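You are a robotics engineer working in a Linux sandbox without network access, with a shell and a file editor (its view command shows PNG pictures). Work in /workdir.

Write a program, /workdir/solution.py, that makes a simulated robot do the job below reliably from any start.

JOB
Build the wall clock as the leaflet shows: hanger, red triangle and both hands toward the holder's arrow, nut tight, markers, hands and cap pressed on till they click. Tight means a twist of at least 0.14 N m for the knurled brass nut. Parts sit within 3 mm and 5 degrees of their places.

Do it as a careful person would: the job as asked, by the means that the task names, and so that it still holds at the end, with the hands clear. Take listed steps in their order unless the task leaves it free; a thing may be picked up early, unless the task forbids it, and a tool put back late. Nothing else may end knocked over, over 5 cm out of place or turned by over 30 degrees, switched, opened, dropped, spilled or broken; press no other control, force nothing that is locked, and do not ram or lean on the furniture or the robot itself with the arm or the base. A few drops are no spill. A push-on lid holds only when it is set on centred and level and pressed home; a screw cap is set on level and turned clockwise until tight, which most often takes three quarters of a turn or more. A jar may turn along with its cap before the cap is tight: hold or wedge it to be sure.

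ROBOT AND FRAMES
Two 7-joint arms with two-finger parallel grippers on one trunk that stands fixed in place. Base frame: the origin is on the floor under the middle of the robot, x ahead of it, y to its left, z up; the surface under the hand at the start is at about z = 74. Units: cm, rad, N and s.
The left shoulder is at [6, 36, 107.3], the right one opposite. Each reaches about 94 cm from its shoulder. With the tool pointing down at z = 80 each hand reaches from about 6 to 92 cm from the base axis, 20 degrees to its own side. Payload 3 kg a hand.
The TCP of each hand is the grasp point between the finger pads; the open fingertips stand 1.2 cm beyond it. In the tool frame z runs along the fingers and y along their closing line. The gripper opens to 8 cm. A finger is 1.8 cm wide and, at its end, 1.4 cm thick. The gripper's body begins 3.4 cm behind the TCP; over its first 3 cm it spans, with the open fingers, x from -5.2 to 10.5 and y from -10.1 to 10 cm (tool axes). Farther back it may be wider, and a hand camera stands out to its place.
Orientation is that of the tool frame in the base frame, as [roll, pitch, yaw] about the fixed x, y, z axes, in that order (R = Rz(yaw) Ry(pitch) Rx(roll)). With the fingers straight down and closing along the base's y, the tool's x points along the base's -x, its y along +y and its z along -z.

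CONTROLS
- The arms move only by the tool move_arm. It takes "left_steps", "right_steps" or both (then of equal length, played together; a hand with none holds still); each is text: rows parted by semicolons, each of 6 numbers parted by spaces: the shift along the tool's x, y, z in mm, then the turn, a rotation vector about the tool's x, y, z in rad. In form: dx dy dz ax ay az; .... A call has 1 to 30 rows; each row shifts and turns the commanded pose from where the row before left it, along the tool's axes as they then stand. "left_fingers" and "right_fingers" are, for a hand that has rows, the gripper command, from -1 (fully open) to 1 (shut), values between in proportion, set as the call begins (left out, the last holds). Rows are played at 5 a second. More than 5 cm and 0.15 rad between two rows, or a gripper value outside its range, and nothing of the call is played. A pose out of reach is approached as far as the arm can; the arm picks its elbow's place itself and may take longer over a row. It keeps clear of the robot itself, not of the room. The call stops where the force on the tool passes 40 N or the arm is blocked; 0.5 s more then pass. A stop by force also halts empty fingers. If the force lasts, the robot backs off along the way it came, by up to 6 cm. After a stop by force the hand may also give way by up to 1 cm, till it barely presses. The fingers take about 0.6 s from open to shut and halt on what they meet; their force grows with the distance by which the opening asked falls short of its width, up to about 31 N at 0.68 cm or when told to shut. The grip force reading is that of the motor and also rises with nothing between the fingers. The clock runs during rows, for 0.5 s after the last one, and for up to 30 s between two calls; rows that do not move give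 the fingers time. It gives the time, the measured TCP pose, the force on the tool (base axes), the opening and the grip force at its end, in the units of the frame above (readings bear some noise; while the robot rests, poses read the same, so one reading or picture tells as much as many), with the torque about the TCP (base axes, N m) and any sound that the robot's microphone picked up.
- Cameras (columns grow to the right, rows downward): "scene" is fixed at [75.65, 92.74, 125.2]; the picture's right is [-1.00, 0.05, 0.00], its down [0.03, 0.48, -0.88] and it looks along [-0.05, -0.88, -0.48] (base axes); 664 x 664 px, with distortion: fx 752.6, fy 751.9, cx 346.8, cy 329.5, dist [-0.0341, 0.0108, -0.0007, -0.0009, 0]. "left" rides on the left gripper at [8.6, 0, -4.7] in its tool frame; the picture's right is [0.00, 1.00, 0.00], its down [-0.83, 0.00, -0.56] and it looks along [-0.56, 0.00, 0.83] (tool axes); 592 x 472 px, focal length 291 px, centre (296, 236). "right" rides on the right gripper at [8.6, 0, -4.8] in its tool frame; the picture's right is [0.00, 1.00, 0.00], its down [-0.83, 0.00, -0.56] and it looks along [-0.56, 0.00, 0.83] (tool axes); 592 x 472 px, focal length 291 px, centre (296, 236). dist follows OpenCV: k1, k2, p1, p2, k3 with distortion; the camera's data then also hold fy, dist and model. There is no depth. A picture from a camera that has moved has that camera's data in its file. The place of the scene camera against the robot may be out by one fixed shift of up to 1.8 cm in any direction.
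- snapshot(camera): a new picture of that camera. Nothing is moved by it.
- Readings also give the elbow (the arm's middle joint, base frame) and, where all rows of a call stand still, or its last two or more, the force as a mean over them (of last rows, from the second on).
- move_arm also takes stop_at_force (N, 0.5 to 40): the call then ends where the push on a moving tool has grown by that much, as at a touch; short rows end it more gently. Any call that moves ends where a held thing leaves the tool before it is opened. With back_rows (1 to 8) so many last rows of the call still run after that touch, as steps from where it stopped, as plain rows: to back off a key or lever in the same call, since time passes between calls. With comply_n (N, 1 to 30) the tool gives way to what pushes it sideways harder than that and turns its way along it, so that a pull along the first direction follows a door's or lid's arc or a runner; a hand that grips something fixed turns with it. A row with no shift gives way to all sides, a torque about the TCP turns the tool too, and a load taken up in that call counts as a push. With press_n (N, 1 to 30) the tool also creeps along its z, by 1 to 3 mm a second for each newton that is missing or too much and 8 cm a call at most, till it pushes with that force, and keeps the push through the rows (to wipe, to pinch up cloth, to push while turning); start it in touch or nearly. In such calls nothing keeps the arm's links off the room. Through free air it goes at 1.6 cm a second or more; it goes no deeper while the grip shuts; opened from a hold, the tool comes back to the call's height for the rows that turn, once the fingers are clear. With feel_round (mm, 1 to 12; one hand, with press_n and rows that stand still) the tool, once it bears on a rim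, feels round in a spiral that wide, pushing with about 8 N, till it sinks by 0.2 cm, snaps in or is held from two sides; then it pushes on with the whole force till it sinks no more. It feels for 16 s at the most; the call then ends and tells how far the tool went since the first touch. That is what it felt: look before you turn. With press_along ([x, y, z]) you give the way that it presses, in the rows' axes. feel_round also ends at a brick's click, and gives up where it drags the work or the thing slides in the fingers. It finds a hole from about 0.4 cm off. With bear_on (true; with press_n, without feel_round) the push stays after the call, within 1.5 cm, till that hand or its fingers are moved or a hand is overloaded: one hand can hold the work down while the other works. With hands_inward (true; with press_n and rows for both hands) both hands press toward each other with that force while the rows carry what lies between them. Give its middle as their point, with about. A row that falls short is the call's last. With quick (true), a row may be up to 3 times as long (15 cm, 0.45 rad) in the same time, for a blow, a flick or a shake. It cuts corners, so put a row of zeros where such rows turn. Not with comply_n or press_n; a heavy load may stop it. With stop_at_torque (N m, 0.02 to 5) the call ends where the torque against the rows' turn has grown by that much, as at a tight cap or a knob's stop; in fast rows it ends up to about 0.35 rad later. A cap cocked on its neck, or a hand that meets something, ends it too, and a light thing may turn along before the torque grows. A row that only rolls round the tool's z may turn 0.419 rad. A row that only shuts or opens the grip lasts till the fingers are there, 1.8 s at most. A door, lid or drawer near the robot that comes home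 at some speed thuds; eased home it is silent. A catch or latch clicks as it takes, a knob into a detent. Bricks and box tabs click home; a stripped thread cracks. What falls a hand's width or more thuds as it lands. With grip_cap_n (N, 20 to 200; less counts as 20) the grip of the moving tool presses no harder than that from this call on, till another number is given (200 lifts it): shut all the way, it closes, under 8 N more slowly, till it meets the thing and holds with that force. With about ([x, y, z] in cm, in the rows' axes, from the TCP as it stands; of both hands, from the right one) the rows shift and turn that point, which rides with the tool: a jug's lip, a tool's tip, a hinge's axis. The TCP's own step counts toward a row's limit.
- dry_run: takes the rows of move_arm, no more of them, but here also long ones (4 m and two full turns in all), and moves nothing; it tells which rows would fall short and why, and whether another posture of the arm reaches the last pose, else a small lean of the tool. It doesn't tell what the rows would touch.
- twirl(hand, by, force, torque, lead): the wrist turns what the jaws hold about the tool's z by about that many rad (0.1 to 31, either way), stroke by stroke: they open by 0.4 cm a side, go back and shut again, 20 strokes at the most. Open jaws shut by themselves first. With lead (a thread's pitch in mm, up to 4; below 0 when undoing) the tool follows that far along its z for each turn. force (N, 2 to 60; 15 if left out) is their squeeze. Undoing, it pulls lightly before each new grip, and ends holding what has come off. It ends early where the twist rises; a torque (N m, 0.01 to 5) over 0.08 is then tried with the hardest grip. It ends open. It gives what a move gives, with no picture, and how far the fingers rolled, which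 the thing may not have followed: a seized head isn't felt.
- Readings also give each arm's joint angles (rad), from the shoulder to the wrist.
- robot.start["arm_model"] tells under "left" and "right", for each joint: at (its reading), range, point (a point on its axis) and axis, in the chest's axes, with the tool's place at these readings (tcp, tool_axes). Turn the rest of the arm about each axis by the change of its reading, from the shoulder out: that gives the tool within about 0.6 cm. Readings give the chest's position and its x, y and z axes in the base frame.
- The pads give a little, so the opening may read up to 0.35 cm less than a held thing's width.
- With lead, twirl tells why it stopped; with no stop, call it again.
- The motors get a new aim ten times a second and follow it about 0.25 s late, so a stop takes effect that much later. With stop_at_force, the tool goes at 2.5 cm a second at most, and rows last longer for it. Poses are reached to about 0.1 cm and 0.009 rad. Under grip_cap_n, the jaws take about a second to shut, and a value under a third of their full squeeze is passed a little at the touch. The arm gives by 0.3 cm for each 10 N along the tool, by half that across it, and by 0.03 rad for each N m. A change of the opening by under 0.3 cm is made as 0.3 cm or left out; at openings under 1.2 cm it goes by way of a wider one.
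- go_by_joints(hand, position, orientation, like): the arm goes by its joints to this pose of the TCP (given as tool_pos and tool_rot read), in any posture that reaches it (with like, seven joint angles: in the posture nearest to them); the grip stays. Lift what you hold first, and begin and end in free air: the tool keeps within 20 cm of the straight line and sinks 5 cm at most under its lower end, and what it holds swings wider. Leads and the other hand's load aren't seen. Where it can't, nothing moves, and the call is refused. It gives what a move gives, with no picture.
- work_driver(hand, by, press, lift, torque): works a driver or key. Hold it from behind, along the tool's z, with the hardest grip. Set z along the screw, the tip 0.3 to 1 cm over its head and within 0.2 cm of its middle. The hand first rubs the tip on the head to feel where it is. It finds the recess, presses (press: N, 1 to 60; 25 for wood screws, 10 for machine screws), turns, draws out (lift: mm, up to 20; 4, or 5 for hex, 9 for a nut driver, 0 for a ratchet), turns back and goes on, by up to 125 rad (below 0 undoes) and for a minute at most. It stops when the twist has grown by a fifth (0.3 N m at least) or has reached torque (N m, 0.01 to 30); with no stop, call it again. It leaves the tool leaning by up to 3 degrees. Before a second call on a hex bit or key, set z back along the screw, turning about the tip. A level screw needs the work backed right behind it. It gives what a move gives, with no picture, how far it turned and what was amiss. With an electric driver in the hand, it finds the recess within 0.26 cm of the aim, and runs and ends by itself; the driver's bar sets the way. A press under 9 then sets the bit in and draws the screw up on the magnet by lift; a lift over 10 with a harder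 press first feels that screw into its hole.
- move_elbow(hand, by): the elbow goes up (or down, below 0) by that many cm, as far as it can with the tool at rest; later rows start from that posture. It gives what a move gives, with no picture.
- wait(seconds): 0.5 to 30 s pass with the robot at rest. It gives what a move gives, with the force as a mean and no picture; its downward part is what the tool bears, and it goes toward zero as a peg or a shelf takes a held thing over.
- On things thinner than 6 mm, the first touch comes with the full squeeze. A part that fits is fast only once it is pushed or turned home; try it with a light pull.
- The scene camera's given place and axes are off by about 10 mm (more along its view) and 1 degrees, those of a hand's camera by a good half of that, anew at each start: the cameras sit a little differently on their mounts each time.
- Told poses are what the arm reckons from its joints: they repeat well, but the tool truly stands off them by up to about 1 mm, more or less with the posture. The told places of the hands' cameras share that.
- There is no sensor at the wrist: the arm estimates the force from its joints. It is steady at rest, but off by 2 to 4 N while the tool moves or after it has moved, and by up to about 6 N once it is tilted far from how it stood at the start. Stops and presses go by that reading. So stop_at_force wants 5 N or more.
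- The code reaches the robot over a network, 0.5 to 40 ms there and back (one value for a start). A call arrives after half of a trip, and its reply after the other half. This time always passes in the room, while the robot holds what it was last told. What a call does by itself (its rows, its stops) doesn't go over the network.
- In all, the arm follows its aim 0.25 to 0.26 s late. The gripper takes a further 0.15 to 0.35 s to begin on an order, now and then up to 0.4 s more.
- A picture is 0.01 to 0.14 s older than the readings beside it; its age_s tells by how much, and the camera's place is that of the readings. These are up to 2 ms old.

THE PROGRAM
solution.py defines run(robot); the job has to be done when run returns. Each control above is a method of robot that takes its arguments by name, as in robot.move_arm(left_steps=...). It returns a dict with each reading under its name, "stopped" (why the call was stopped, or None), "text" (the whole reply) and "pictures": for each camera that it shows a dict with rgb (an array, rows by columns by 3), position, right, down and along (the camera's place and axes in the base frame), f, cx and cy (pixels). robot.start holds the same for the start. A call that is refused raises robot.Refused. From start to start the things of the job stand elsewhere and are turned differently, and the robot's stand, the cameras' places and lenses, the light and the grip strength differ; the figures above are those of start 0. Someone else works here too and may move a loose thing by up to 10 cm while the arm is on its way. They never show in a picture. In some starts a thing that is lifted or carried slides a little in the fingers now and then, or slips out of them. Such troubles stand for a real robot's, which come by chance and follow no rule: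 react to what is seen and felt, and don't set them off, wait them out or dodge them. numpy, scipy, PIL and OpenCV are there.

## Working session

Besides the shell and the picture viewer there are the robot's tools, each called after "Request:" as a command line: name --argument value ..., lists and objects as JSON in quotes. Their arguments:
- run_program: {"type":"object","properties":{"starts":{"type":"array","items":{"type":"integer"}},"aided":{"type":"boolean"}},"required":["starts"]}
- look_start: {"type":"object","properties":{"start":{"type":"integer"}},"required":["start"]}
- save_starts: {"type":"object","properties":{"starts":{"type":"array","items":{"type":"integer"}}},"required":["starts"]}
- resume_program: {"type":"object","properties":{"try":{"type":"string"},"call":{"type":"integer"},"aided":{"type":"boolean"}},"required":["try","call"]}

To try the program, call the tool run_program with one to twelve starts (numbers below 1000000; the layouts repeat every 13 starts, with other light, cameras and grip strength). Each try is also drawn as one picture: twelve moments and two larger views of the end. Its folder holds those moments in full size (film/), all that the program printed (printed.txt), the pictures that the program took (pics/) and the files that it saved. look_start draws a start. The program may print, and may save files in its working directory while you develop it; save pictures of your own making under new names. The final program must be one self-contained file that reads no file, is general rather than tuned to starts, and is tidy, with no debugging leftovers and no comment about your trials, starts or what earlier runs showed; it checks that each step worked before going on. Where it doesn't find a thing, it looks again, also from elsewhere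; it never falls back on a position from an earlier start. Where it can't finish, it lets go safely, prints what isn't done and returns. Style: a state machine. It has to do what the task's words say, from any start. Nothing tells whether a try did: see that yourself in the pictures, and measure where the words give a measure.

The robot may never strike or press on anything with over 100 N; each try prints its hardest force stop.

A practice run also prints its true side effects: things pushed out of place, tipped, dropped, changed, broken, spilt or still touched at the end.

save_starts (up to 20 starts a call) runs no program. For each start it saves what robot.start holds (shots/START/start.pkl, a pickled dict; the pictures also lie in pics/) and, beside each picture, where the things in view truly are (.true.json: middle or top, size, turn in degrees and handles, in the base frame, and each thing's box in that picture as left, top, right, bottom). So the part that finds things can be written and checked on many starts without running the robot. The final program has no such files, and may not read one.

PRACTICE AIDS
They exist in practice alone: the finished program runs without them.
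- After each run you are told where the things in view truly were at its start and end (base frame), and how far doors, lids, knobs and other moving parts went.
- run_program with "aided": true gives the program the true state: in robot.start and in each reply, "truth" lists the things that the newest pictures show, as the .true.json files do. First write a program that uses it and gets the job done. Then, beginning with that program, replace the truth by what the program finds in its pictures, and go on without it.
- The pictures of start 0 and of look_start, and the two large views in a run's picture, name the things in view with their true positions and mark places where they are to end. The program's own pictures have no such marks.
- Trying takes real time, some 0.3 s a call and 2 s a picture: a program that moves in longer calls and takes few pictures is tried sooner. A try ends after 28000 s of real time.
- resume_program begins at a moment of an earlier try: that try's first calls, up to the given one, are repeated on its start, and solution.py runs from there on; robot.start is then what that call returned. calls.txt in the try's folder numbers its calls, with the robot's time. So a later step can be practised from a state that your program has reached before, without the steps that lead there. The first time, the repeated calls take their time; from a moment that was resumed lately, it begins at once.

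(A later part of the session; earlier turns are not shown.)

```bash
cd /workdir && cat src/p4*.py src/p5*.py
```

```text
# ------------------------------------------------------------------------------------- vision

CAMERA = np.array([8.6, 0.0, -4.72])                      # nominal mount, in the tool frame
CAMERA_AXES = rotation(0, -0.5974, 0) @ rotation(0, 0, np.pi / 2)
PAD_EDGES = [((0.709, 0.75, 1.094), (0.709, 0.25, 1.094)),            # y counts from the pad's face
             ((0.915, 0.94, -0.35), (0.915, 0.94, 0.65)),
             ((-0.65, 0.801, -0.613), (0.6, 0.801, -0.613)),
             ((-0.863, 0.25, -0.559), (-0.863, 0.65, -0.559))]

# Hue (degrees), saturation and brightness, once the table has been made neutral and 1 bright.
COLOURS = {
    "wood": ((18, 52), (0.24, 1.0), (0.45, 9)),
    "red": ((-22, 14), (0.3, 1.0), (0.3, 9)),
    "orange": ((12, 31), (0.62, 1.0), (0.3, 9)),
    "brass": ((31, 56), (0.56, 1.0), (0.25, 9)),
    "steel": ((-999, 999), (0.0, 0.2), (0.4, 1.5)),
    "white": ((-999, 999), (0.0, 0.2), (0.75, 9)),
    "black": ((-999, 999), (0.0, 0.45), (0.0, 0.5)),
    "blue": ((175, 270), (0.25, 1.0), (0.1, 9)),
}


def likeness(rgb, colour):
    """How much each pixel is of a colour, from 0 to 1."""
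    hue, saturation, value = np.moveaxis(cv2.cvtColor(rgb, cv2.COLOR_RGB2HSV), -1, 0)
    channels = ((hue + 60) % 360 - 60, saturation, value)
    share = 1.0
    for x, (low, high), soft in zip(channels, COLOURS[colour], (5, 0.08, 0.15)):
        share = share * np.clip(1 + np.minimum(x - low, high - x) / soft, 0, 1)
    return share.astype(np.float32)


def table_colour(rgb):
    """The colour of the table, which fills most of an overview."""
    pixels = rgb[:280:3, ::3].reshape(-1, 3).astype(np.float32) + 1
    colour = np.median(pixels, 0)
    for _ in range(3):
        stray = np.ptp(pixels / colour, axis=1) + 0.3 * np.abs((pixels / colour).mean(1) - 1)
        colour = np.median(pixels[stray < np.median(stray)], 0)
    return colour.astype(np.float32)


class View:
    """A hand camera's picture, with the camera's place corrected by its mount error."""

    def __init__(self, picture, shift, hand, opening, white, mount):
        self.rgb, self.white = np.asarray(picture["rgb"], np.float32) / white, white
        self.hand, self.opening = hand, opening
        self.focal = picture["f"]
        self.centre = np.array([picture["cx"], picture["cy"]]) - 0.5
        self.told_eye = picture["position"] + shift
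        u, _, vt = np.linalg.svd(np.array([picture["right"], picture["down"], picture["along"]]).T)
        self.told_axes = u @ vt
        self.offset = (self.told_eye - hand[:3]) @ hand_axes(*hand[3:])
        self.set_mount(mount)
        self.free = self._beside_fingers()

    def set_mount(self, mount):
        self.eye = self.told_eye + self.told_axes @ mount[:3]
        self.axes = self.told_axes @ rotation(*mount[3:6])

    def _beside_fingers(self):
        free = np.zeros(self.rgb.shape[:2], np.uint8)
        free[3:(432 if self.opening > 3.5 else -3), 3:-3] = 1
        pad = [(x, y, z) for x in (-1.0, 1.0) for y in (0.03, 1.5) for z in (-0.7, 1.25)]
        link = [(x, y, z) for x in (-1.2, 1.3) for y, z in ((0.2, -0.5), (1.5, -0.3), (1.5, -3.4), (4.0, -3.4))]
        return self._blanked(free, [self.from_tool((np.array(body) + [0, self.opening / 2, 0]) * [1, side, 1])
                                    for side in (1, -1) for body in (pad, link)])

    def _blanked(self, free, bodies):
        for corners in bodies:
            cv2.fillConvexPoly(free, cv2.convexHull(np.round(self.project(corners)).astype(np.int32)), 0)
        return free

    def without(self, bodies):
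        """The same view, blind to some convex bodies that are given by their corners."""
        view = copy(self)
        view.free = self._blanked(self.free.copy(), bodies)
        return view

    def from_tool(self, points):
        """Base frame places of tool frame points, as the told camera place has them."""
        return (np.asarray(points) - self.offset) @ CAMERA_AXES @ self.told_axes.T + self.told_eye

    def project(self, points):
        seen = (points - self.eye) @ self.axes
        return seen[..., :2] / np.maximum(seen[..., 2:], 0.1) * self.focal + self.centre

    def cast(self, pixel, z):
        """Where the ray of a pixel meets a level plane."""
        ray = self.axes @ np.r_[(pixel - self.centre) / self.focal, 1.0]
        return self.eye + ray * (z - self.eye[2]) / ray[2]

    def middle(self, z):
        """The middle of what a view straight down shows beyond the fingers, at a height."""
        return self.cast(self.centre - [0, 50], z)

    def scale(self, place):
        """Pixels per cm at a place."""
        return self.focal / max((place[:3] - self.eye) @ self.axes[:, 2], 1.0)

    def sample(self, pixels, image=None):
        pixels = np.asarray(pixels, np.float32)
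        return cv2.remap(self.rgb if image is None else image, pixels, None, cv2.INTER_LINEAR)

    def sees(self, pixels):
        return self.sample(pixels[None], self.free)[0] > 0

    def share(self, points, colour):
        """How much the points that are in view are of a colour."""
        pixels = self.project(np.asarray(points))
        pixels = pixels[self.sees(pixels)]
        return float(likeness(self.sample(pixels[None]), colour).mean()) if len(pixels) else 0.0

    def across(self, points, tangents):
        """Pixels of edge points, and the picture's directions across the edges."""
        pixels = self.project(points)
        along = self.project(points + 0.01 * tangents) - pixels
        normals = np.c_[-along[:, 1], along[:, 0]]
        return pixels, normals / np.maximum(np.linalg.norm(normals, axis=1, keepdims=True), 1e-9)

    def edges(self, pixels, normals, reach, tint=None):
        """The strongest edge within reach of each pixel, and whether there is one."""
        steps = np.arange(-reach - 2, reach + 2.01, 0.5)
        along = np.c_[normals[:, 1], -normals[:, 0]][:, None]
        line = pixels[:, None] + steps[None, :, None] * normals[:, None]
        profile = sum(self.sample(line + k * along) for k in (-0.8, 0, 0.8)) / 3
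        slope = 2 * gaussian_filter1d(profile, 1.5, axis=1, order=1)
        strength = np.linalg.norm(slope, axis=2) if tint is None else -slope @ np.array(tint)
        best = np.argmax(strength[:, 4:-4], 1) + 4
        before, peak, after = (strength[np.arange(len(best)), best + k] for k in (-1, 0, 1))
        bend = np.minimum(before - 2 * peak + after, -1e-9)
        found = (peak >= before) & (peak >= after) & (peak > 0.025)
        offset = steps[best] + 0.25 * np.clip((before - after) / bend, -1, 1)
        return pixels + offset[:, None] * normals, found


def visible_outline(view, shape, pose):
    """A shape's edge points that the view shows: in its frame, as pixels, and their normals."""
    axes = thing_axes(pose)
    points, tangents = shape.outline((view.eye - pose[:3]) @ axes)
    pixels, normals = view.across(points @ axes.T + pose[:3], tangents @ axes.T)
    seen = view.sees(pixels)
    return points[seen], pixels[seen], normals[seen]


def level_grid(middle, span, cell):
    grid = np.arange(-span, span + 1) * cell
    return np.dstack([*np.meshgrid(middle[0] + grid, middle[1] + grid), np.full((len(grid),) * 2, middle[2])])


def match(view, colour, patch, near, radius, yaws=(0.0,), cell=0.25, rim=0.75):
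    """Where a level patch of a colour, set off from what is round it, fits best.

    Returns the pose and a score from 0 (no contrast) to 1.
    """
    half = int((np.linalg.norm(patch, axis=1).max() + rim) / cell) + 1
    plane = level_grid(near, int(radius / cell) + half, cell)
    pixels = view.project(plane)
    plan = likeness(view.sample(pixels), colour) * view.sample(pixels, view.free)
    brush = cv2.getStructuringElement(cv2.MORPH_ELLIPSE, (2 * round(rim / cell) + 1,) * 2)
    best = (level(near), -1.0)
    for yaw in yaws:
        inside = np.zeros((2 * half + 1,) * 2, np.float32)
        corners = np.array(patch)[:, :2] @ rotation(0, 0, yaw)[:2, :2].T / cell + half
        cv2.fillPoly(inside, [np.round(16 * corners).astype(np.int32)], 1.0, shift=4)
        around = cv2.dilate(inside, brush) - inside
        scores = cv2.matchTemplate(plan, inside / inside.sum() - around / around.sum(), cv2.TM_CCORR)
        _, score, _, (column, row) = cv2.minMaxLoc(scores)
        if score > best[1]:
            best = (level(plane[row + half, column + half], yaw), score)
    return best


def slopes(rgb, blur):
    """How steeply the colour changes along each of eight directions."""
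    dy, dx = np.gradient(cv2.GaussianBlur(rgb, (0, 0), blur), axis=(0, 1))
    return np.array([np.linalg.norm(dx * np.cos(a) + dy * np.sin(a), axis=2) for a in np.arange(8) * np.pi / 8])


def paler(rgb, width):
    """How much each pixel belongs to a narrow thing that is paler than its ground, from 0 to 1."""
    pale = cv2.GaussianBlur(rgb.min(2), (0, 0), 0.8) + 0.02
    ground = cv2.morphologyEx(pale, cv2.MORPH_OPEN, np.ones((width, width), np.uint8))
    return np.clip((pale / ground - 1.1) / 0.15, 0, 1)


class Plan:
    """A view laid on a level plane, for trying a part's outline at all shifts at once."""

    def __init__(self, view, part, middle, reach, cell, extent):
        self.eye, self.part, self.middle, self.cell, self.extent = view.eye, part, middle, cell, extent
        self.margin = int((1.5 * extent + 1.5) / cell)
        pixels = view.project(level_grid(middle, reach + self.margin, cell))
        rgb, free = view.sample(pixels), view.sample(pixels, view.free).astype(np.float32)
        sharp = slopes(rgb, 0.8)
        edges = np.clip(1.6 * (sharp - np.maximum(np.roll(sharp, 4, 0), slopes(rgb, 2.5))) / (sharp + 0.012), 0, 1)
        colour = likeness(rgb, part.colour) * (paler(rgb, int(2.5 / cell)) if part.colour == "white" else 1)
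        maps = np.array([*(edges * free), colour * free, free], np.float32)
        self.maps = sliding_window_view(maps, (2 * reach + 1,) * 2, axis=(1, 2))

    def laid(self, points):
        share = (self.middle[2] - self.eye[2]) / (points[:, 2:] - self.eye[2])
        return (self.eye + share * (points - self.eye) - self.middle)[:, :2] / self.cell + self.margin

    def means(self, layers, spots, groups):
        """For each group of spots, and each shift, the mean of a map under them."""
        columns, rows = np.clip(np.round(spots).astype(int), 0, 2 * self.margin).T
        total, seen = (np.tensordot(groups.astype(np.float32), self.maps[k, rows, columns], 1) for k in (layers, -1))
        return total / np.maximum(seen, 0.7 * groups.sum(1, dtype=np.float32)[:, None, None])

    def scores(self, pose):
        """The colour and the edges of all directions have to fit; one straight edge is no sign."""
        points, tangents = self.part.shape.outline((self.eye - pose[:3]) @ thing_axes(pose))
        near, skin = points[:, 0] <= self.extent, self.part.skin[self.part.skin[:, 0] <= self.extent]
        spots = self.laid(on(pose, points[near]))
        along = self.laid(on(pose, (points + 0.01 * tangents)[near])) - spots
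        across = np.round(np.arctan2(along[:, 0], -along[:, 1]) * 8 / np.pi).astype(int) % 8
        halves = (across - np.arange(0, 8, 2)[:, None]) % 8 < 4
        edges = self.means(across, spots, halves[halves.sum(1) > 5]).min(0)
        colour = self.means(-2, self.laid(on(pose, skin)), np.ones((1, len(skin))))[0]
        return edges * np.minimum(1, 1.4 * colour)


def rank(views, part, poses, radius, extent=None):
    """Shifts each of some poses near each other, by up to a radius, to where its edges and colour fit best.

    What stands out farther than extent is left out.  Returns (pose, score from 0 to 1), the best first.
    """
    middle = np.mean([on(pose, part.skin).mean(0) for pose in poses], 0)
    cell = 1 / min(views[0].scale(middle), 16)
    reach = int(radius / cell) + 1
    plans = [Plan(view, part, middle, reach, cell, extent or part.extent + 0.05) for view in views]
    found = []
    for pose in poses:
        _, score, _, corner = cv2.minMaxLoc(np.mean([plan.scores(pose) for plan in plans], 0))
        found.append((moved(pose, np.r_[(np.array(corner) - reach) * cell, 0]), score))
    return sorted(found, key=lambda candidate: -candidate[1])


def scan(views, part, poses, radius):
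    return rank(views, part, poses, radius)[0]


def snap(view, shape, pose, radius):
    """Shifts a pose, by up to a radius, to where its outline lies on the most edges."""
    _, pixels, normals = visible_outline(view, shape, pose)
    if len(pixels) < 8:
        return pose
    smooth = cv2.GaussianBlur(view.rgb, (0, 0), 0.8)
    reach = max(2, int(radius * view.scale(pose)))
    shifts = np.mgrid[-reach:reach + 1, -reach:reach + 1].reshape(2, -1).T
    shifts = shifts[np.linalg.norm(shifts, axis=1) <= reach]
    spots = pixels[None] + shifts[:, None]
    slope = view.sample(spots + 0.7 * normals, smooth) - view.sample(spots - 0.7 * normals, smooth)
    score = np.sqrt(np.linalg.norm(slope, axis=2)).mean(1)
    return moved(pose, view.cast(view.project(pose[:3]) + shifts[np.argmax(score)], pose[2]) - pose[:3])


def softened(misses, width):
    """Misses shrunk beyond a width, so that stray edges weigh little in a least squares fit."""
    return np.sign(misses) * width * np.sqrt(np.log1p((misses / width) ** 2))


def fit(views, shape, pose, spread, reach=(4, 2.5, 1.5, 1.5)):
    """Lays a shape's outline on the edges in some views.

    spread tells how far each number of the pose may be off (0 holds it).  Returns the pose
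    and the share of the outline that was found.
    """
    start, spread = np.array(pose, float), np.array(spread, float)
    loose = spread > 0
    numbers, support = start.copy(), 0.0
    for pixels_off in reach:
        sightings, expected = [], 0
        for view in views:
            points, pixels, normals = visible_outline(view, shape, numbers)
            if len(points):
                grain = max(1.0, view.scale(start) / 20)      # from close by, half a millimetre counts as a pixel
                edge, found = view.edges(pixels, normals, pixels_off * grain, shape.tint)
                sightings.append((view, points[found], edge[found], normals[found] / grain))
                expected += len(points)
        if sum(len(sighting[1]) for sighting in sightings) < 10:
            return start, 0.0

        def misses(change):
            numbers[loose] = start[loose] + change * spread[loose]
            off = np.concatenate([((view.project(on(numbers, points)) - edge) * normals).sum(1)
                                  for view, points, edge, normals in sightings])
            return np.r_[softened(off, max(0.7, pixels_off / 2.5)), change]

        result = least_squares(misses, (numbers - start)[loose] / spread[loose], xtol=1e-4, ftol=1e-4)
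        support = np.count_nonzero(np.abs(misses(result.x)[:-loose.sum()]) < 0.73) / expected
    return numbers, support


# ----------------------------------------------------------------------------- finding things

HALF_TURN = np.radians(np.arange(-90, 90, 3))
ROUGH = (8, 5, 3, 2)                                      # edge reaches from a coarse match on


def find_board(view, face, near, radius, heights=(0.0,)):
    """A wooden board with its top at the height of near; its yaw is known up to half a turn."""
    pose, score = max((match(view, "wood", face, near[:3] + height * UP, radius, HALF_TURN)
                       for height in heights), key=lambda found: found[1])
    pose, support = fit([view], Shape(WARM).polygon(face, 0, count=20), pose,
                        (1, 1, 0.05 + np.ptp(heights), 0, 0, 0.1), (5, 3, 2))
    return pose if score > 0.7 and support > 0.6 else None


def find_holder(view, near, radius):
    """The holder, with its x along the arrow, in the view of a camera not yet calibrated."""
    pose = find_board(view, HOLDER_FACE, near, radius, heights=(-2, -1, 0, 1, 2))
    if pose is None:
        return None
    for candidate in (pose, pose + [0, 0, 0, 0, 0, np.pi]):
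        if view.share(on(candidate, ARROW), "red") > 0.3:
            return level(candidate, wrap(candidate[5]))
    return None


def find_dial(view, near, radius):
    """The dial without markers, its face at about the height of near."""
    pose, score = match(view, "blue", circle(DIAL_RADIUS), near, radius, rim=1.0)
    if score < 0.3:
        return None
    pose = snap(view, Shape().ring(DIAL_RADIUS, 0, count=90), pose, 2.0)
    rings = np.vstack([HOLES[k] + circle(0.75) for k in GOLD_HOLES])
    triangle = np.array([(4.7, 0.5, 0), (4.7, -0.5, 0), (4.7, 0, 0), (5.2, 0, 0), (5.7, 0, 0)])
    poses = [level(pose, yaw) for yaw in np.radians(np.arange(-180, 180, 1.5))]
    pose = max(poses, key=lambda p: view.share(on(p, rings), "wood") + view.share(on(p, triangle), "red"))
    pose, support = fit([view], dial_shape(bare=True), pose, (1, 1, 1, 0.01, 0.01, 0.1), (2.5, 2, 1.5, 1.5))
    return pose if support > 0.5 and view.share(on(pose, triangle), "red") > 0.2 else None


def find_movement(view, near, radius):
    """Roughly where the movement stands on its foot, at the height of near."""
    pose, score = match(view, "black", MOVEMENT_FACE, near[:3] + 1.6 * UP, radius, HALF_TURN[15:45], 0.15, 0.9)
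    pose = snap(view, CASE, moved(pose, up=-1.6), 1.2)
    pose, support = fit([view], CASE, pose, (1, 1, 0.3, 0, 0, 0.3), ROUGH)
    return pose if score > 0.5 and support > 0.5 else None


def face_hanger(views, pose):
    """Turns the movement's pose by quarter turns till its x points at the hanger."""
    poses = [pose + [0, 0, 0, 0, 0, k * np.pi / 2] for k in range(4)]
    evidence = []
    for candidate in poses:
        seen = []
        for view in views:
            _, pixels, normals = visible_outline(view, HANGER, candidate)
            steps = np.arange(-3, 3.1, 0.5)[None, :, None] * normals[:, None]
            if len(pixels):
                profile = view.sample(pixels[:, None] + steps, cv2.GaussianBlur(view.rgb, (0, 0), 1.0))
                seen.extend(np.linalg.norm(profile[:, 3:] - profile[:, :-3], axis=2).max(1))
        evidence.append(np.percentile(seen, 40) if seen else 0.0)
    runner_up, best = np.argsort(evidence)[-2:]
    return poses[best] if evidence[best] > 1.6 * evidence[runner_up] else None


def find_stock(view, tray, near, radius):
    """A tray's pose, and by kind the poses of the parts that wait in their places on it."""
    pose = find_board(view, rectangle(*tray.size), near, radius)
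    if pose is None:
        return None
    ways = []
    for way in (pose, pose + [0, 0, 0, 0, 0, np.pi]):
        found = {part: [scan([view], part, [level(place, way[5])], 0.4) for place in on(way, part.slots)]
                 for part in SMALL_PARTS if part.tray is tray}
        ways.append((way, {part: [p for p, score in own if score > 0.25] for part, own in found.items()}))
    return max(ways, key=lambda way: sum(map(len, way[1].values())))


def resting_poses(part, place, fine=False):
    """The ways in which a part can lie on level ground, with its middle over a place."""
    spins = np.arange(0, TURN, 0.07 if fine else 0.2)
    poses = [level(place)] if part.pin else []            # with its pin in a hole
    for tilt in part.rests:
        if np.sin(tilt) < 0.1:
            turns = [(spin, 0) for spin in spins] if part.blade else [(0, 0)]
        elif part.body:
            turns = [(way, spin) for way in np.arange(0, TURN, np.pi / 4) for spin in np.arange(24) * TURN / 24]
        else:
            turns = [(way, spin * np.pi / 2) for way in np.arange(0, TURN, np.pi / (24 if fine else 12))
                     for spin in ((1, -1) if part.blade else (0,))]
        for way, spin in turns:
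            axes = rotation(0, 0, way) @ rotation(0, tilt, 0) @ rotation(0, 0, spin)
            middle = axes[:, 2] * min(part.height, MOVEMENT_TOP) / 2
            poses.append(thing_pose(place[:3] - [middle[0], middle[1], (part.hull @ axes[2]).min()], axes))
    return poses


def swivelled(part, pose, hinge):
    """The poses to which a part may slide between pads that close along a hinge."""
    pinch = on(pose, (part.height - part.bite / 2) * UP)
    tips = [rotation(*angle * hinge) for angle in np.linspace(-0.36, 0.36, 13 if part.body else 7)]
    return [thing_pose(pinch + tip @ (pose[:3] - pinch), tip @ thing_axes(pose) @ rotation(0, 0, turn))
            for tip in tips for turn in np.linspace(-0.6, 0.6, 31)]


def measure(views, part, pose):
    """Measures a part that may have slid.  It tilts only if the edges ask for it; one view can't tell its height."""
    best, support = fit(views, part.shape, pose, (0.08, 0.08, 0, 0, 0, 0.05 * bool(part.blade)), (3, 2, 1.5))
    margin = 0.1 if gap(best, pose) < 0.15 else 0.0
    starts = [pose, snap(views[0], part.shape, pose, 0.7)]
    if part.blade:
        starts.append(scan(views, part, swivelled(part, pose, hand_axes(*views[0].hand[3:])[:, 1]), 0.5)[0])
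    spread = (0.3, 0.3, 0.3 * (len(views) > 1), 0.15, 0.15, 0.15 * bool(part.blade))
    for start in starts:
        other, share = fit(views, part.shape, start, spread, ROUGH)
        if share > support + margin:
            best, support, margin = other, share, 0.0
    return best, support


def find_on_seat(views, part, seat, anyhow=False):
    """A part's pose on its seat; with anyhow also where it has stuck on its way there, or turned far."""
    heights = np.arange(0, part.entry + 0.1, 0.15) if anyhow else part.resting + np.array([0, 0.15, 0.3])
    turns = [0] if not part.blade else np.arange(-31, 32) * 0.1 if anyhow else np.arange(-12, 13) * 0.04
    pose, score = scan(views, part, [seat + [0, 0, height, 0, 0, turn] for height in heights for turn in turns], 0.1)
    pose, support = fit(views, part.shape, pose, (0.05, 0.05, 0.15, 0.05, 0.05, 0.1 * bool(part.blade)))
    return pose if score > 0.2 and support > 0.45 else None


def finger_edges(opening):
    """Points and tangents, in the tool frame, on the edges of the dark finger pads."""
    share = np.linspace(0, 1, 6)[:, None]
    points, tangents = [], []
    for side in (1, -1):
        for start, end in np.array(PAD_EDGES) + [0, opening / 2, 0]:
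            points.append((start + share * (end - start)) * [1, side, 1])
            tangents.append(np.tile((end - start) * [side, 1, side], (len(share), 1)))
    return np.vstack(points), np.vstack(tangents)


def calibrate(views, holder, mount):
    """Finds a camera's mount error, and the holder's pose, from the holder's and the pads' edges.

    Returns both, and the share of those edges that they explain.
    """
    numbers, offset = np.r_[mount, holder], np.mean([view.offset for view in views], 0)
    for view in views:
        view.offset = offset
    for holder_reach, pad_reach in ((3, 0), (1.6, 0), (0.8, 0), (0.3, 0), (0.2, 10), (0.2, 5), (0.15, 3), (0.15, 2)):
        sightings, expected = [], 0
        for view in views:
            view.set_mount(numbers)
            points, pixels, normals = visible_outline(view, HOLDER, numbers[6:])
            reach = max(2.0, holder_reach * view.scale(numbers[6:]))
            if len(points):
                edge, found = view.edges(pixels, normals, reach, WARM)
                sightings.append((view, True, points[found], edge[found], normals[found], reach))
                expected += len(points)
            if pad_reach:
                points, tangents = finger_edges(view.opening)
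                points, ahead = view.from_tool(points), view.from_tool(points + tangents)
                pixels, normals = view.across(points, ahead - points)
                edge, found = view.edges(pixels, normals, pad_reach, DARK)
                sightings.append((view, False, points[found], edge[found], normals[found], pad_reach))
                expected += len(points)

        def misses(trial):
            parts = []
            for view, of_holder, points, edge, normals, reach in sightings:
                view.set_mount(trial)
                off = ((view.project(on(trial[6:], points) if of_holder else points) - edge) * normals).sum(1)
                parts.append(softened(off * (0.5 if of_holder else 1.0), max(0.3, reach / 7)))
            return np.concatenate(parts)

        numbers = least_squares(misses, numbers, x_scale=[1, 1, 1, 0.03, 0.03, 0.03] * 2, ftol=1e-5).x
    return numbers[:6], numbers[6:], np.count_nonzero(np.abs(misses(numbers)) < 0.45) / expected
```

```bash
cd /workdir && cat src/p6*.py
```

```text
# ----------------------------------------------------------------------------------- the arms

FULL_GRIP, WRENCH_GRIP, SOFT_GRIP = 200, 32, 20
FULL_STRETCH = 70.7
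STILL = np.zeros(6)


class Trouble(Exception):
    """A step did not go as meant; a fresh look may mend it."""


def tip_depth(lean):
    """How far the lowest point of the fingertips lies under the TCP."""
    return 0.5 * abs(np.sin(lean)) + 0.8 * np.cos(lean) + 0.4


def hand_balls(hand, opening):
    """Balls (x, y, z, radius) that cover a hand with a margin; the first eight are its fingertips."""
    finger = [(x, y, 0.8, 0.44) for x in (-0.5, 0.5) for y in (0.4, 1.0)]
    finger += [(x, 0.7, z, 0.7) for x in (-0.25, 0.25) for z in (0, -1)] + [(0, 1.5, -2.3, 1.25)]
    balls = [(x, side * (y + opening / 2), z, radius) for x, y, z, radius in finger for side in (1, -1)]
    balls += [(x, y, -4.45, 1.4) for x in (-1.6, 1.6) for y in np.arange(-9, 9.1, 1.5)]
    balls += [(-5.0, y, -4.7, 0.8) for y in np.arange(-4.2, 4.3, 1.05)]
    balls += [(x, y, z, 0.9) for x, z in ((9.5, -5.2), (7.8, -6.2), (10.9, -7.2)) for y in (-1.5, 0, 1.5)]
    balls = np.array(balls)
    balls[:, :3] = balls[:, :3] @ hand_axes(*hand[3:]).T + hand[:3]
    return balls


def rows_between(start, end, count):
    """Rows for move_arm that lead a hand evenly from one pose to another."""
    rows, axes = [], hand_axes(*start[3:])
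    for pose in np.linspace(start, end, count + 1)[1:]:
        after = hand_axes(*pose[3:])
        rows.append(np.r_[10 * (end - start)[:3] @ axes / count, Rotation.from_matrix(axes.T @ after).as_rotvec()])
        axes = after
    return rows


def as_text(rows):
    return "; ".join(" ".join(f"{x:.5f}" for x in row) for row in rows)


class Link:
    """The robot, its latest readings, and the sounds heard since they were last cleared."""

    def __init__(self, robot):
        self.robot, self.reply, self.sounds = robot, robot.start, ""

    def play(self, rows, **options):
        """Plays rows for some arms together; returns why they were stopped, if they were."""
        for k in range(0, max(map(len, rows.values())), 30):
            steps = {f"{arm.side}_steps": as_text(own[k:k + 30]) for arm, own in rows.items()}
            self.reply = self.robot.move_arm(**steps, **options)
            self.sounds += f" {self.reply.get('heard') or ''}"
            if self.reply["stopped"]:
                return self.reply["stopped"]
        return None

    def follow(self, paths, step=4.5, swing=0.13, rest=1, **options):
        """Leads some arms together from where they are through lists of poses."""
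        rows = {arm: [] for arm in paths}
        now = {arm: arm.pose for arm in paths}
        for poses in zip(*paths.values()):
            ways = np.array([pose - now[arm] for arm, pose in zip(paths, poses)])
            count = int(max(np.linalg.norm(ways[:, :3], axis=1).max() / step,
                            np.linalg.norm(ways[:, 3:], axis=1).max() / swing)) + 1
            for arm, pose in zip(paths, poses):
                rows[arm] += rows_between(now[arm], pose, count)
                now[arm] = pose
        return self.play({arm: own + [STILL] * rest for arm, own in rows.items()}, **options)

    def clicked(self):
        return "snap" in self.sounds or "click" in self.sounds


class Arm:
    """One arm with its camera."""

    def __init__(self, link, side):
        self.link, self.side = link, side
        self.sign = 1 if side == "left" else -1
        self.shift = -74.0 * UP           # from its readings to the frame that both arms share
        self.shoulder = np.array([6.0, 36.0 * self.sign, 107.3]) + self.shift
        self.other = None
        self.white, self.mount = None, np.zeros(6)
        self.cramped = False

    def reading(self, name):
        return np.array(self.link.reply[f"{self.side}_{name}"], float)

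    @property
    def pose(self):
        place = self.reading("tool_pos") + self.shift
        azimuth, lean, roll = attitude(Rotation.from_euler("xyz", self.reading("tool_rot")).as_matrix())
        wound = self.outward(place) + self.sign * (np.pi + self.reading("joint angles")[6])
        return np.r_[place, wound + wrap(azimuth - wound), lean, roll]

    @property
    def opening(self):
        return float(self.reading("opening"))

    @property
    def squeezes(self):
        return self.reading("grasp_force") > 1.2

    @property
    def load(self):
        """The upward force on the tool."""
        return self.reading("wrist_force")[2]

    @property
    def down(self):
        """Which way is down, in the tool's axes."""
        return (-UP @ hand_axes(*self.pose[3:])).tolist()

    # reach

    def outward(self, place):
        return bearing(place[:3] - self.shoulder)

    def wound(self, pose):
        """The same pose, with its azimuth counted within the wrist's range."""
        middle = self.outward(pose) + self.sign * 2.36
        return np.r_[pose[:3], middle + wrap(pose[3] - middle), pose[4:]]

    def stretch(self, pose):
        """How far the wrist joint lies from the shoulder."""
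        along = hand_axes(*pose[3:])[:, 2]
        back = self.shoulder - (pose[:3] - 20.7 * along)
        return np.hypot(np.sqrt(back @ back - (back @ along) ** 2) - 8.8, back @ along)

    def reaches(self, pose):
        forearm = (0.9 * heading(self.outward(pose)) - 0.42 * UP) @ hand_axes(*pose[3:])
        turn = pose[3] - self.outward(pose)
        wrist = turn + wrap(bearing(forearm) - turn) - self.sign * 2.36
        return abs(wrist) <= 2.8 and self.stretch(pose) <= FULL_STRETCH

    def drawn_in(self, pose):
        """A pose, moved toward the shoulder by as much as it is out of reach."""
        return moved(pose, -1.1 * max(0, self.stretch(pose) - FULL_STRETCH) * heading(self.outward(pose)))

    def route(self, start, goal, step, swing=0.12):
        """Poses from a start to a goal, all within reach."""
        count = int(max(np.linalg.norm((goal - start)[:3]) / step, np.linalg.norm((goal - start)[3:]) / swing)) + 1
        return np.array([start, *map(self.drawn_in, np.linspace(start, goal, count + 1)[1:-1]), goal])

    def could_go(self, *poses):
        """Asks the robot whether the arm can go on through some poses."""
        self.alone().unbend(poses[0])
        rows, now = [], self.pose
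        for pose in poses:
            way = self.route(now, pose, 15, 0.6)
            rows += [rows_between(start, end, 1)[0] for start, end in zip(way, way[1:])]
            now = pose
        reply = self.link.robot.dry_run(**{f"{self.side}_steps": as_text(rows[:30])})
        return f"{self.side} hand would fall short" not in reply

    # motions

    def fingers(self, opening):
        return {} if opening is None else {f"{self.side}_fingers": 1 - min(opening, 8.0) / 4}

    def go(self, *poses, opening=None, **options):
        """Moves through free air."""
        stopped = self.link.follow({self: poses}, **self.fingers(opening), **options)
        if stopped:
            raise Trouble(f"the {self.side} arm was stopped: {stopped}")
        if np.linalg.norm((self.pose - poses[-1])[:3]) > 1.5:
            self.cramped = True
            raise Trouble(f"the {self.side} arm fell short")

    def travel(self, goal, above=10.5, rest=2, **options):
        """Moves up till the whole hand is above a height, across, and down."""
        self.unbend(goal)
        way = self.route(self.pose, goal, 4.0)
        for pose in way:
            balls = hand_balls(pose, 0)
            pose[2] += max(0, above - (balls[:, 2] - balls[:, 3]).min())
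        self.go(*way, goal, rest=rest, **options)

    def rise(self, by):
        self.go(moved(self.pose, up=by), step=1.5)

    def approach(self, goal, step=0.4):
        """Moves gently to where nothing should be in the way."""
        self.go(goal, step=step, stop_at_force=12)

    def sink(self, depth, force=6):
        """Moves straight down; returns whether something was in the way."""
        return bool(self.link.follow({self: [moved(self.pose, up=-depth)]}, step=0.12, stop_at_force=force))

    def nudge(self, down):
        """Shifts the commanded pose down, whatever the hand bears on."""
        now = self.pose
        return self.link.play({self: rows_between(now, moved(now, up=-down), 1) + [STILL] * 2})

    def press(self, idle, limit):
        """Bears down harder and harder till something clicks."""
        for down in [0.4] + [0.16] * 10:
            if self.link.clicked() or self.load - idle > limit or self.nudge(down):
                break
        return self.link.clicked()

    def ease(self, idle):
        """Backs off till the hand hardly presses."""
        for _ in range(4):
            if self.load - idle > 4:
                self.nudge(-0.035 * (self.load - idle))

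    def feel(self, width, force):
        """Feels round, in a spiral of that width, for the hole under what is held."""
        self.link.play({self: [STILL] * 3}, press_n=force, feel_round=10 * width, press_along=self.down)

    def twist(self, angle, step, **options):
        """Rolls the hand round its fingers; clockwise from above where they point down."""
        count = int(abs(angle) / step + 0.999)
        if abs(angle) > 0.02:
            self.link.play({self: [np.r_[np.zeros(5), angle / count]] * count + [STILL] * 2}, **options)

    def grip(self, force=FULL_GRIP, opening=0.0):
        self.link.play({self: [STILL] * 8}, grip_cap_n=force, **self.fingers(opening))

    def open(self, opening):
        self.link.play({self: [STILL] * 4}, **self.fingers(opening))

    def withdraw(self):
        """Lets go and backs out along the fingers."""
        if self.squeezes and self.opening > 0.3:
            self.open(self.opening + 1.2)
        now = self.pose
        if now[2] < 12:
            back = moved(now, -3.5 * hand_axes(*now[3:])[:, 2])
            self.go(back, moved(back, up=4), step=1.5)

    def unbend(self, goal):
        """Goes by its joints to above a goal.  Rows would leave it twisted, or twist it near its shoulder."""
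        joints = self.reading("joint angles")
        if self.cramped or not self.squeezes and (joints[1] < 0.1 or abs(joints[2]) > 1.0):
            if self.pose[2] < 17:
                with suppress(Trouble):
                    self.rise(19 - self.pose[2])
            if self.pose[2] < 12:
                raise Trouble(f"the {self.side} arm can't rise")
            goal = self.drawn_in(moved(goal, up=max(0, 19 - goal[2])))
            outward = self.outward(goal)
            with suppress(self.link.robot.Refused):
                self.link.reply = self.link.robot.go_by_joints(
                    hand=self.side, position=(goal[:3] - self.shift).tolist(),
                    orientation=Rotation.from_matrix(hand_axes(*goal[3:])).as_euler("xyz").tolist(),
                    like=[-self.sign * outward, 0.3, 0, 1.8, 0, 1.1, self.sign * (goal[3] - outward) - np.pi])
                self.cramped = False

    def park(self):
        now, place = self.pose, np.array([59.0, 66.0 * self.sign, 24.0])
        if gap(now, place) > 2:
            pose = hand_pose(place, now[3])
            self.travel(pose if self.reaches(pose) else hand_pose(place, self.outward(place)), above=18)

    def alone(self):
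        """Has the other arm make room."""
        self.other.park()
        return self

    # seeing

    def viewpoint(self, target, distance, azimuth, lean=0.6, roll=0.0, aside=0.0):
        """The pose that shows a target from a distance; with a lean of 0.6 it looks straight down."""
        sight = rotation(0, aside, 0) @ CAMERA_AXES[:, 2]
        return self.drawn_in(hand_pose(target, azimuth, lean, CAMERA + distance * sight, roll))

    def look(self):
        picture = self.link.robot.snapshot(camera=self.side)["pictures"][self.side]
        if self.white is None:
            self.white = table_colour(picture["rgb"])
        return View(picture, self.shift, self.pose, self.opening, self.white, self.mount)


class Hold:
    """A part in a hand: its place and axes in the tool frame."""

    def __init__(self, arm, part, width, hand, pose):
        self.arm, self.part, self.width = arm, part, width
        self.update(hand, pose)
        self.place[1] = 0.0

    def update(self, hand, pose):
        axes = hand_axes(*hand[3:])
        self.place, self.axes = (pose[:3] - hand[:3]) @ axes, axes.T @ thing_axes(pose)

    def pose_at(self, hand):
        axes = hand_axes(*hand[3:])
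        return thing_pose(hand[:3] + axes @ self.place, axes @ self.axes)

    @property
    def pose(self):
        return self.pose_at(self.arm.pose)

    @property
    def firm(self):
        return self.arm.squeezes and -0.5 < self.arm.opening - self.width < 0.2

    @property
    def lean(self):
        """The hand's lean at which the part is upright."""
        return np.arctan2(self.axes[0, 2], -self.axes[2, 2])

    def hand_for(self, seat, azimuth):
        """The hand's pose that sets the part on a seat; a part with a blade decides the azimuth."""
        if self.part.blade:
            azimuth = seat[5] - bearing(hand_axes(0, self.lean) @ self.axes[:, 0])
        return self.arm.wound(hand_pose(seat, azimuth, self.lean, self.place))

    def check(self):
        if not self.firm:
            raise Trouble(f"the {self.part.name} is not in the fingers")

    def look(self, view):
        """Measures the part in the fingers, where it may have slid."""
        self.check()
        pose, support = measure([view], self.part, self.pose)
        if support < 0.35:
            raise Trouble(f"the {self.part.name} can't be made out in the fingers")
        self.update(view.hand, pose)

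    def sag(self, by):
        """Notes that the part hangs lower than was thought; in the picture it stays where it is."""
        ray = self.place - CAMERA
        self.place = self.place + ray * by / (self.arm.down @ ray)

    def release(self):
        self.arm.open(self.width + 0.9)


class Cradle:
    """The open fingers of both hands as ramps under the dial's rim, their cameras facing its middle."""

    OPENINGS = {"left": 8.0, "right": 1.3}
    LEAN = 0.55
    NOTCH, RAMP = (0.72, 0, -0.8), (0.88, 0, -0.1)        # behind the pads, and on them

    def __init__(self, arms, middle, line, lean=LEAN, touch=NOTCH):
        self.arms = arms
        self.touch = touch                # where the rim lies on the fingers
        self.middle = middle[:3]          # of the face of a dial that lies as meant
        self.line = line                  # from the right hand to the left one
        self.lean = lean                  # of the right hand, which reaches farther when it leans more
        self.seesaw = 0.0                 # how much higher the left hand stands

    def pose(self, arm, slack=0.0, up=0.0):
        away = np.sqrt(DIAL_RADIUS ** 2 - (self.OPENINGS[arm.side] / 2) ** 2) - 0.1 + slack
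        rim = self.middle + (up - DIAL_THICK) * UP + arm.sign * (away * heading(self.line) + self.seesaw * UP)
        azimuth, lean = (self.line + np.pi, self.LEAN) if arm.side == "left" else (self.line, self.lean)
        return hand_pose(rim, azimuth, lean, self.touch)

    def poses(self, slack=0.0, up=0.0):
        return [self.pose(arm, slack, up) for arm in self.arms]

    def move(self, *stations, step=0.3, **options):
        """Leads both hands through pairs of poses."""
        paths = dict(zip(self.arms, zip(*stations)))
        stopped = self.arms[0].link.follow(paths, step=step, swing=0.06 * max(step, 1), rest=2, **options)
        if stopped:
            raise Trouble(f"the hands were stopped: {stopped}")

    def settle(self, *offsets):
        """Goes gently through some (slack, up) offsets."""
        self.move(*(self.poses(*offset) for offset in offsets), stop_at_force=14)

    def sweep(self, middle, line, lean, step=1.2, **options):
        """Carries the dial to another place, turning the hands' line."""
        start, end, stations = np.r_[self.middle, self.line, self.lean], np.r_[middle, line, lean], []
        for state in np.linspace(start, end, int(np.linalg.norm((end - start) * [1, 1, 1, 10, 15])) + 2)[1:]:
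            self.middle, self.line, self.lean = state[:3], state[3], state[4]
            stations.append(self.poses())
        self.move(*stations, step=step, **options)

    def set_down(self, height):
        self.middle, self.seesaw, self.touch = np.r_[self.middle[:2], height], 0.0, self.RAMP
        self.settle((0, 0.1), (1.2, 0.1))

    def leave(self):
        self.move(self.poses(1.2, 9), step=2)

    def look(self, expected):
        """The dial's pose, as the mean of what both cameras show."""
        return np.mean([sight_dial(arm, expected) for arm in self.arms], 0)


def sight_dial(arm, expected):
    view, shape = arm.look(), dial_shape(bare=True)
    pose, support = fit([view], shape, snap(view, shape, expected, 1.2), (0.5, 0.5, 0.5, 0.08, 0.08, 0.08), (14, 9) + ROUGH)
    if support < 0.45 or tilt_of(pose) > 0.15:
        raise Trouble("the dial does not lie level where it should")
    return pose
```

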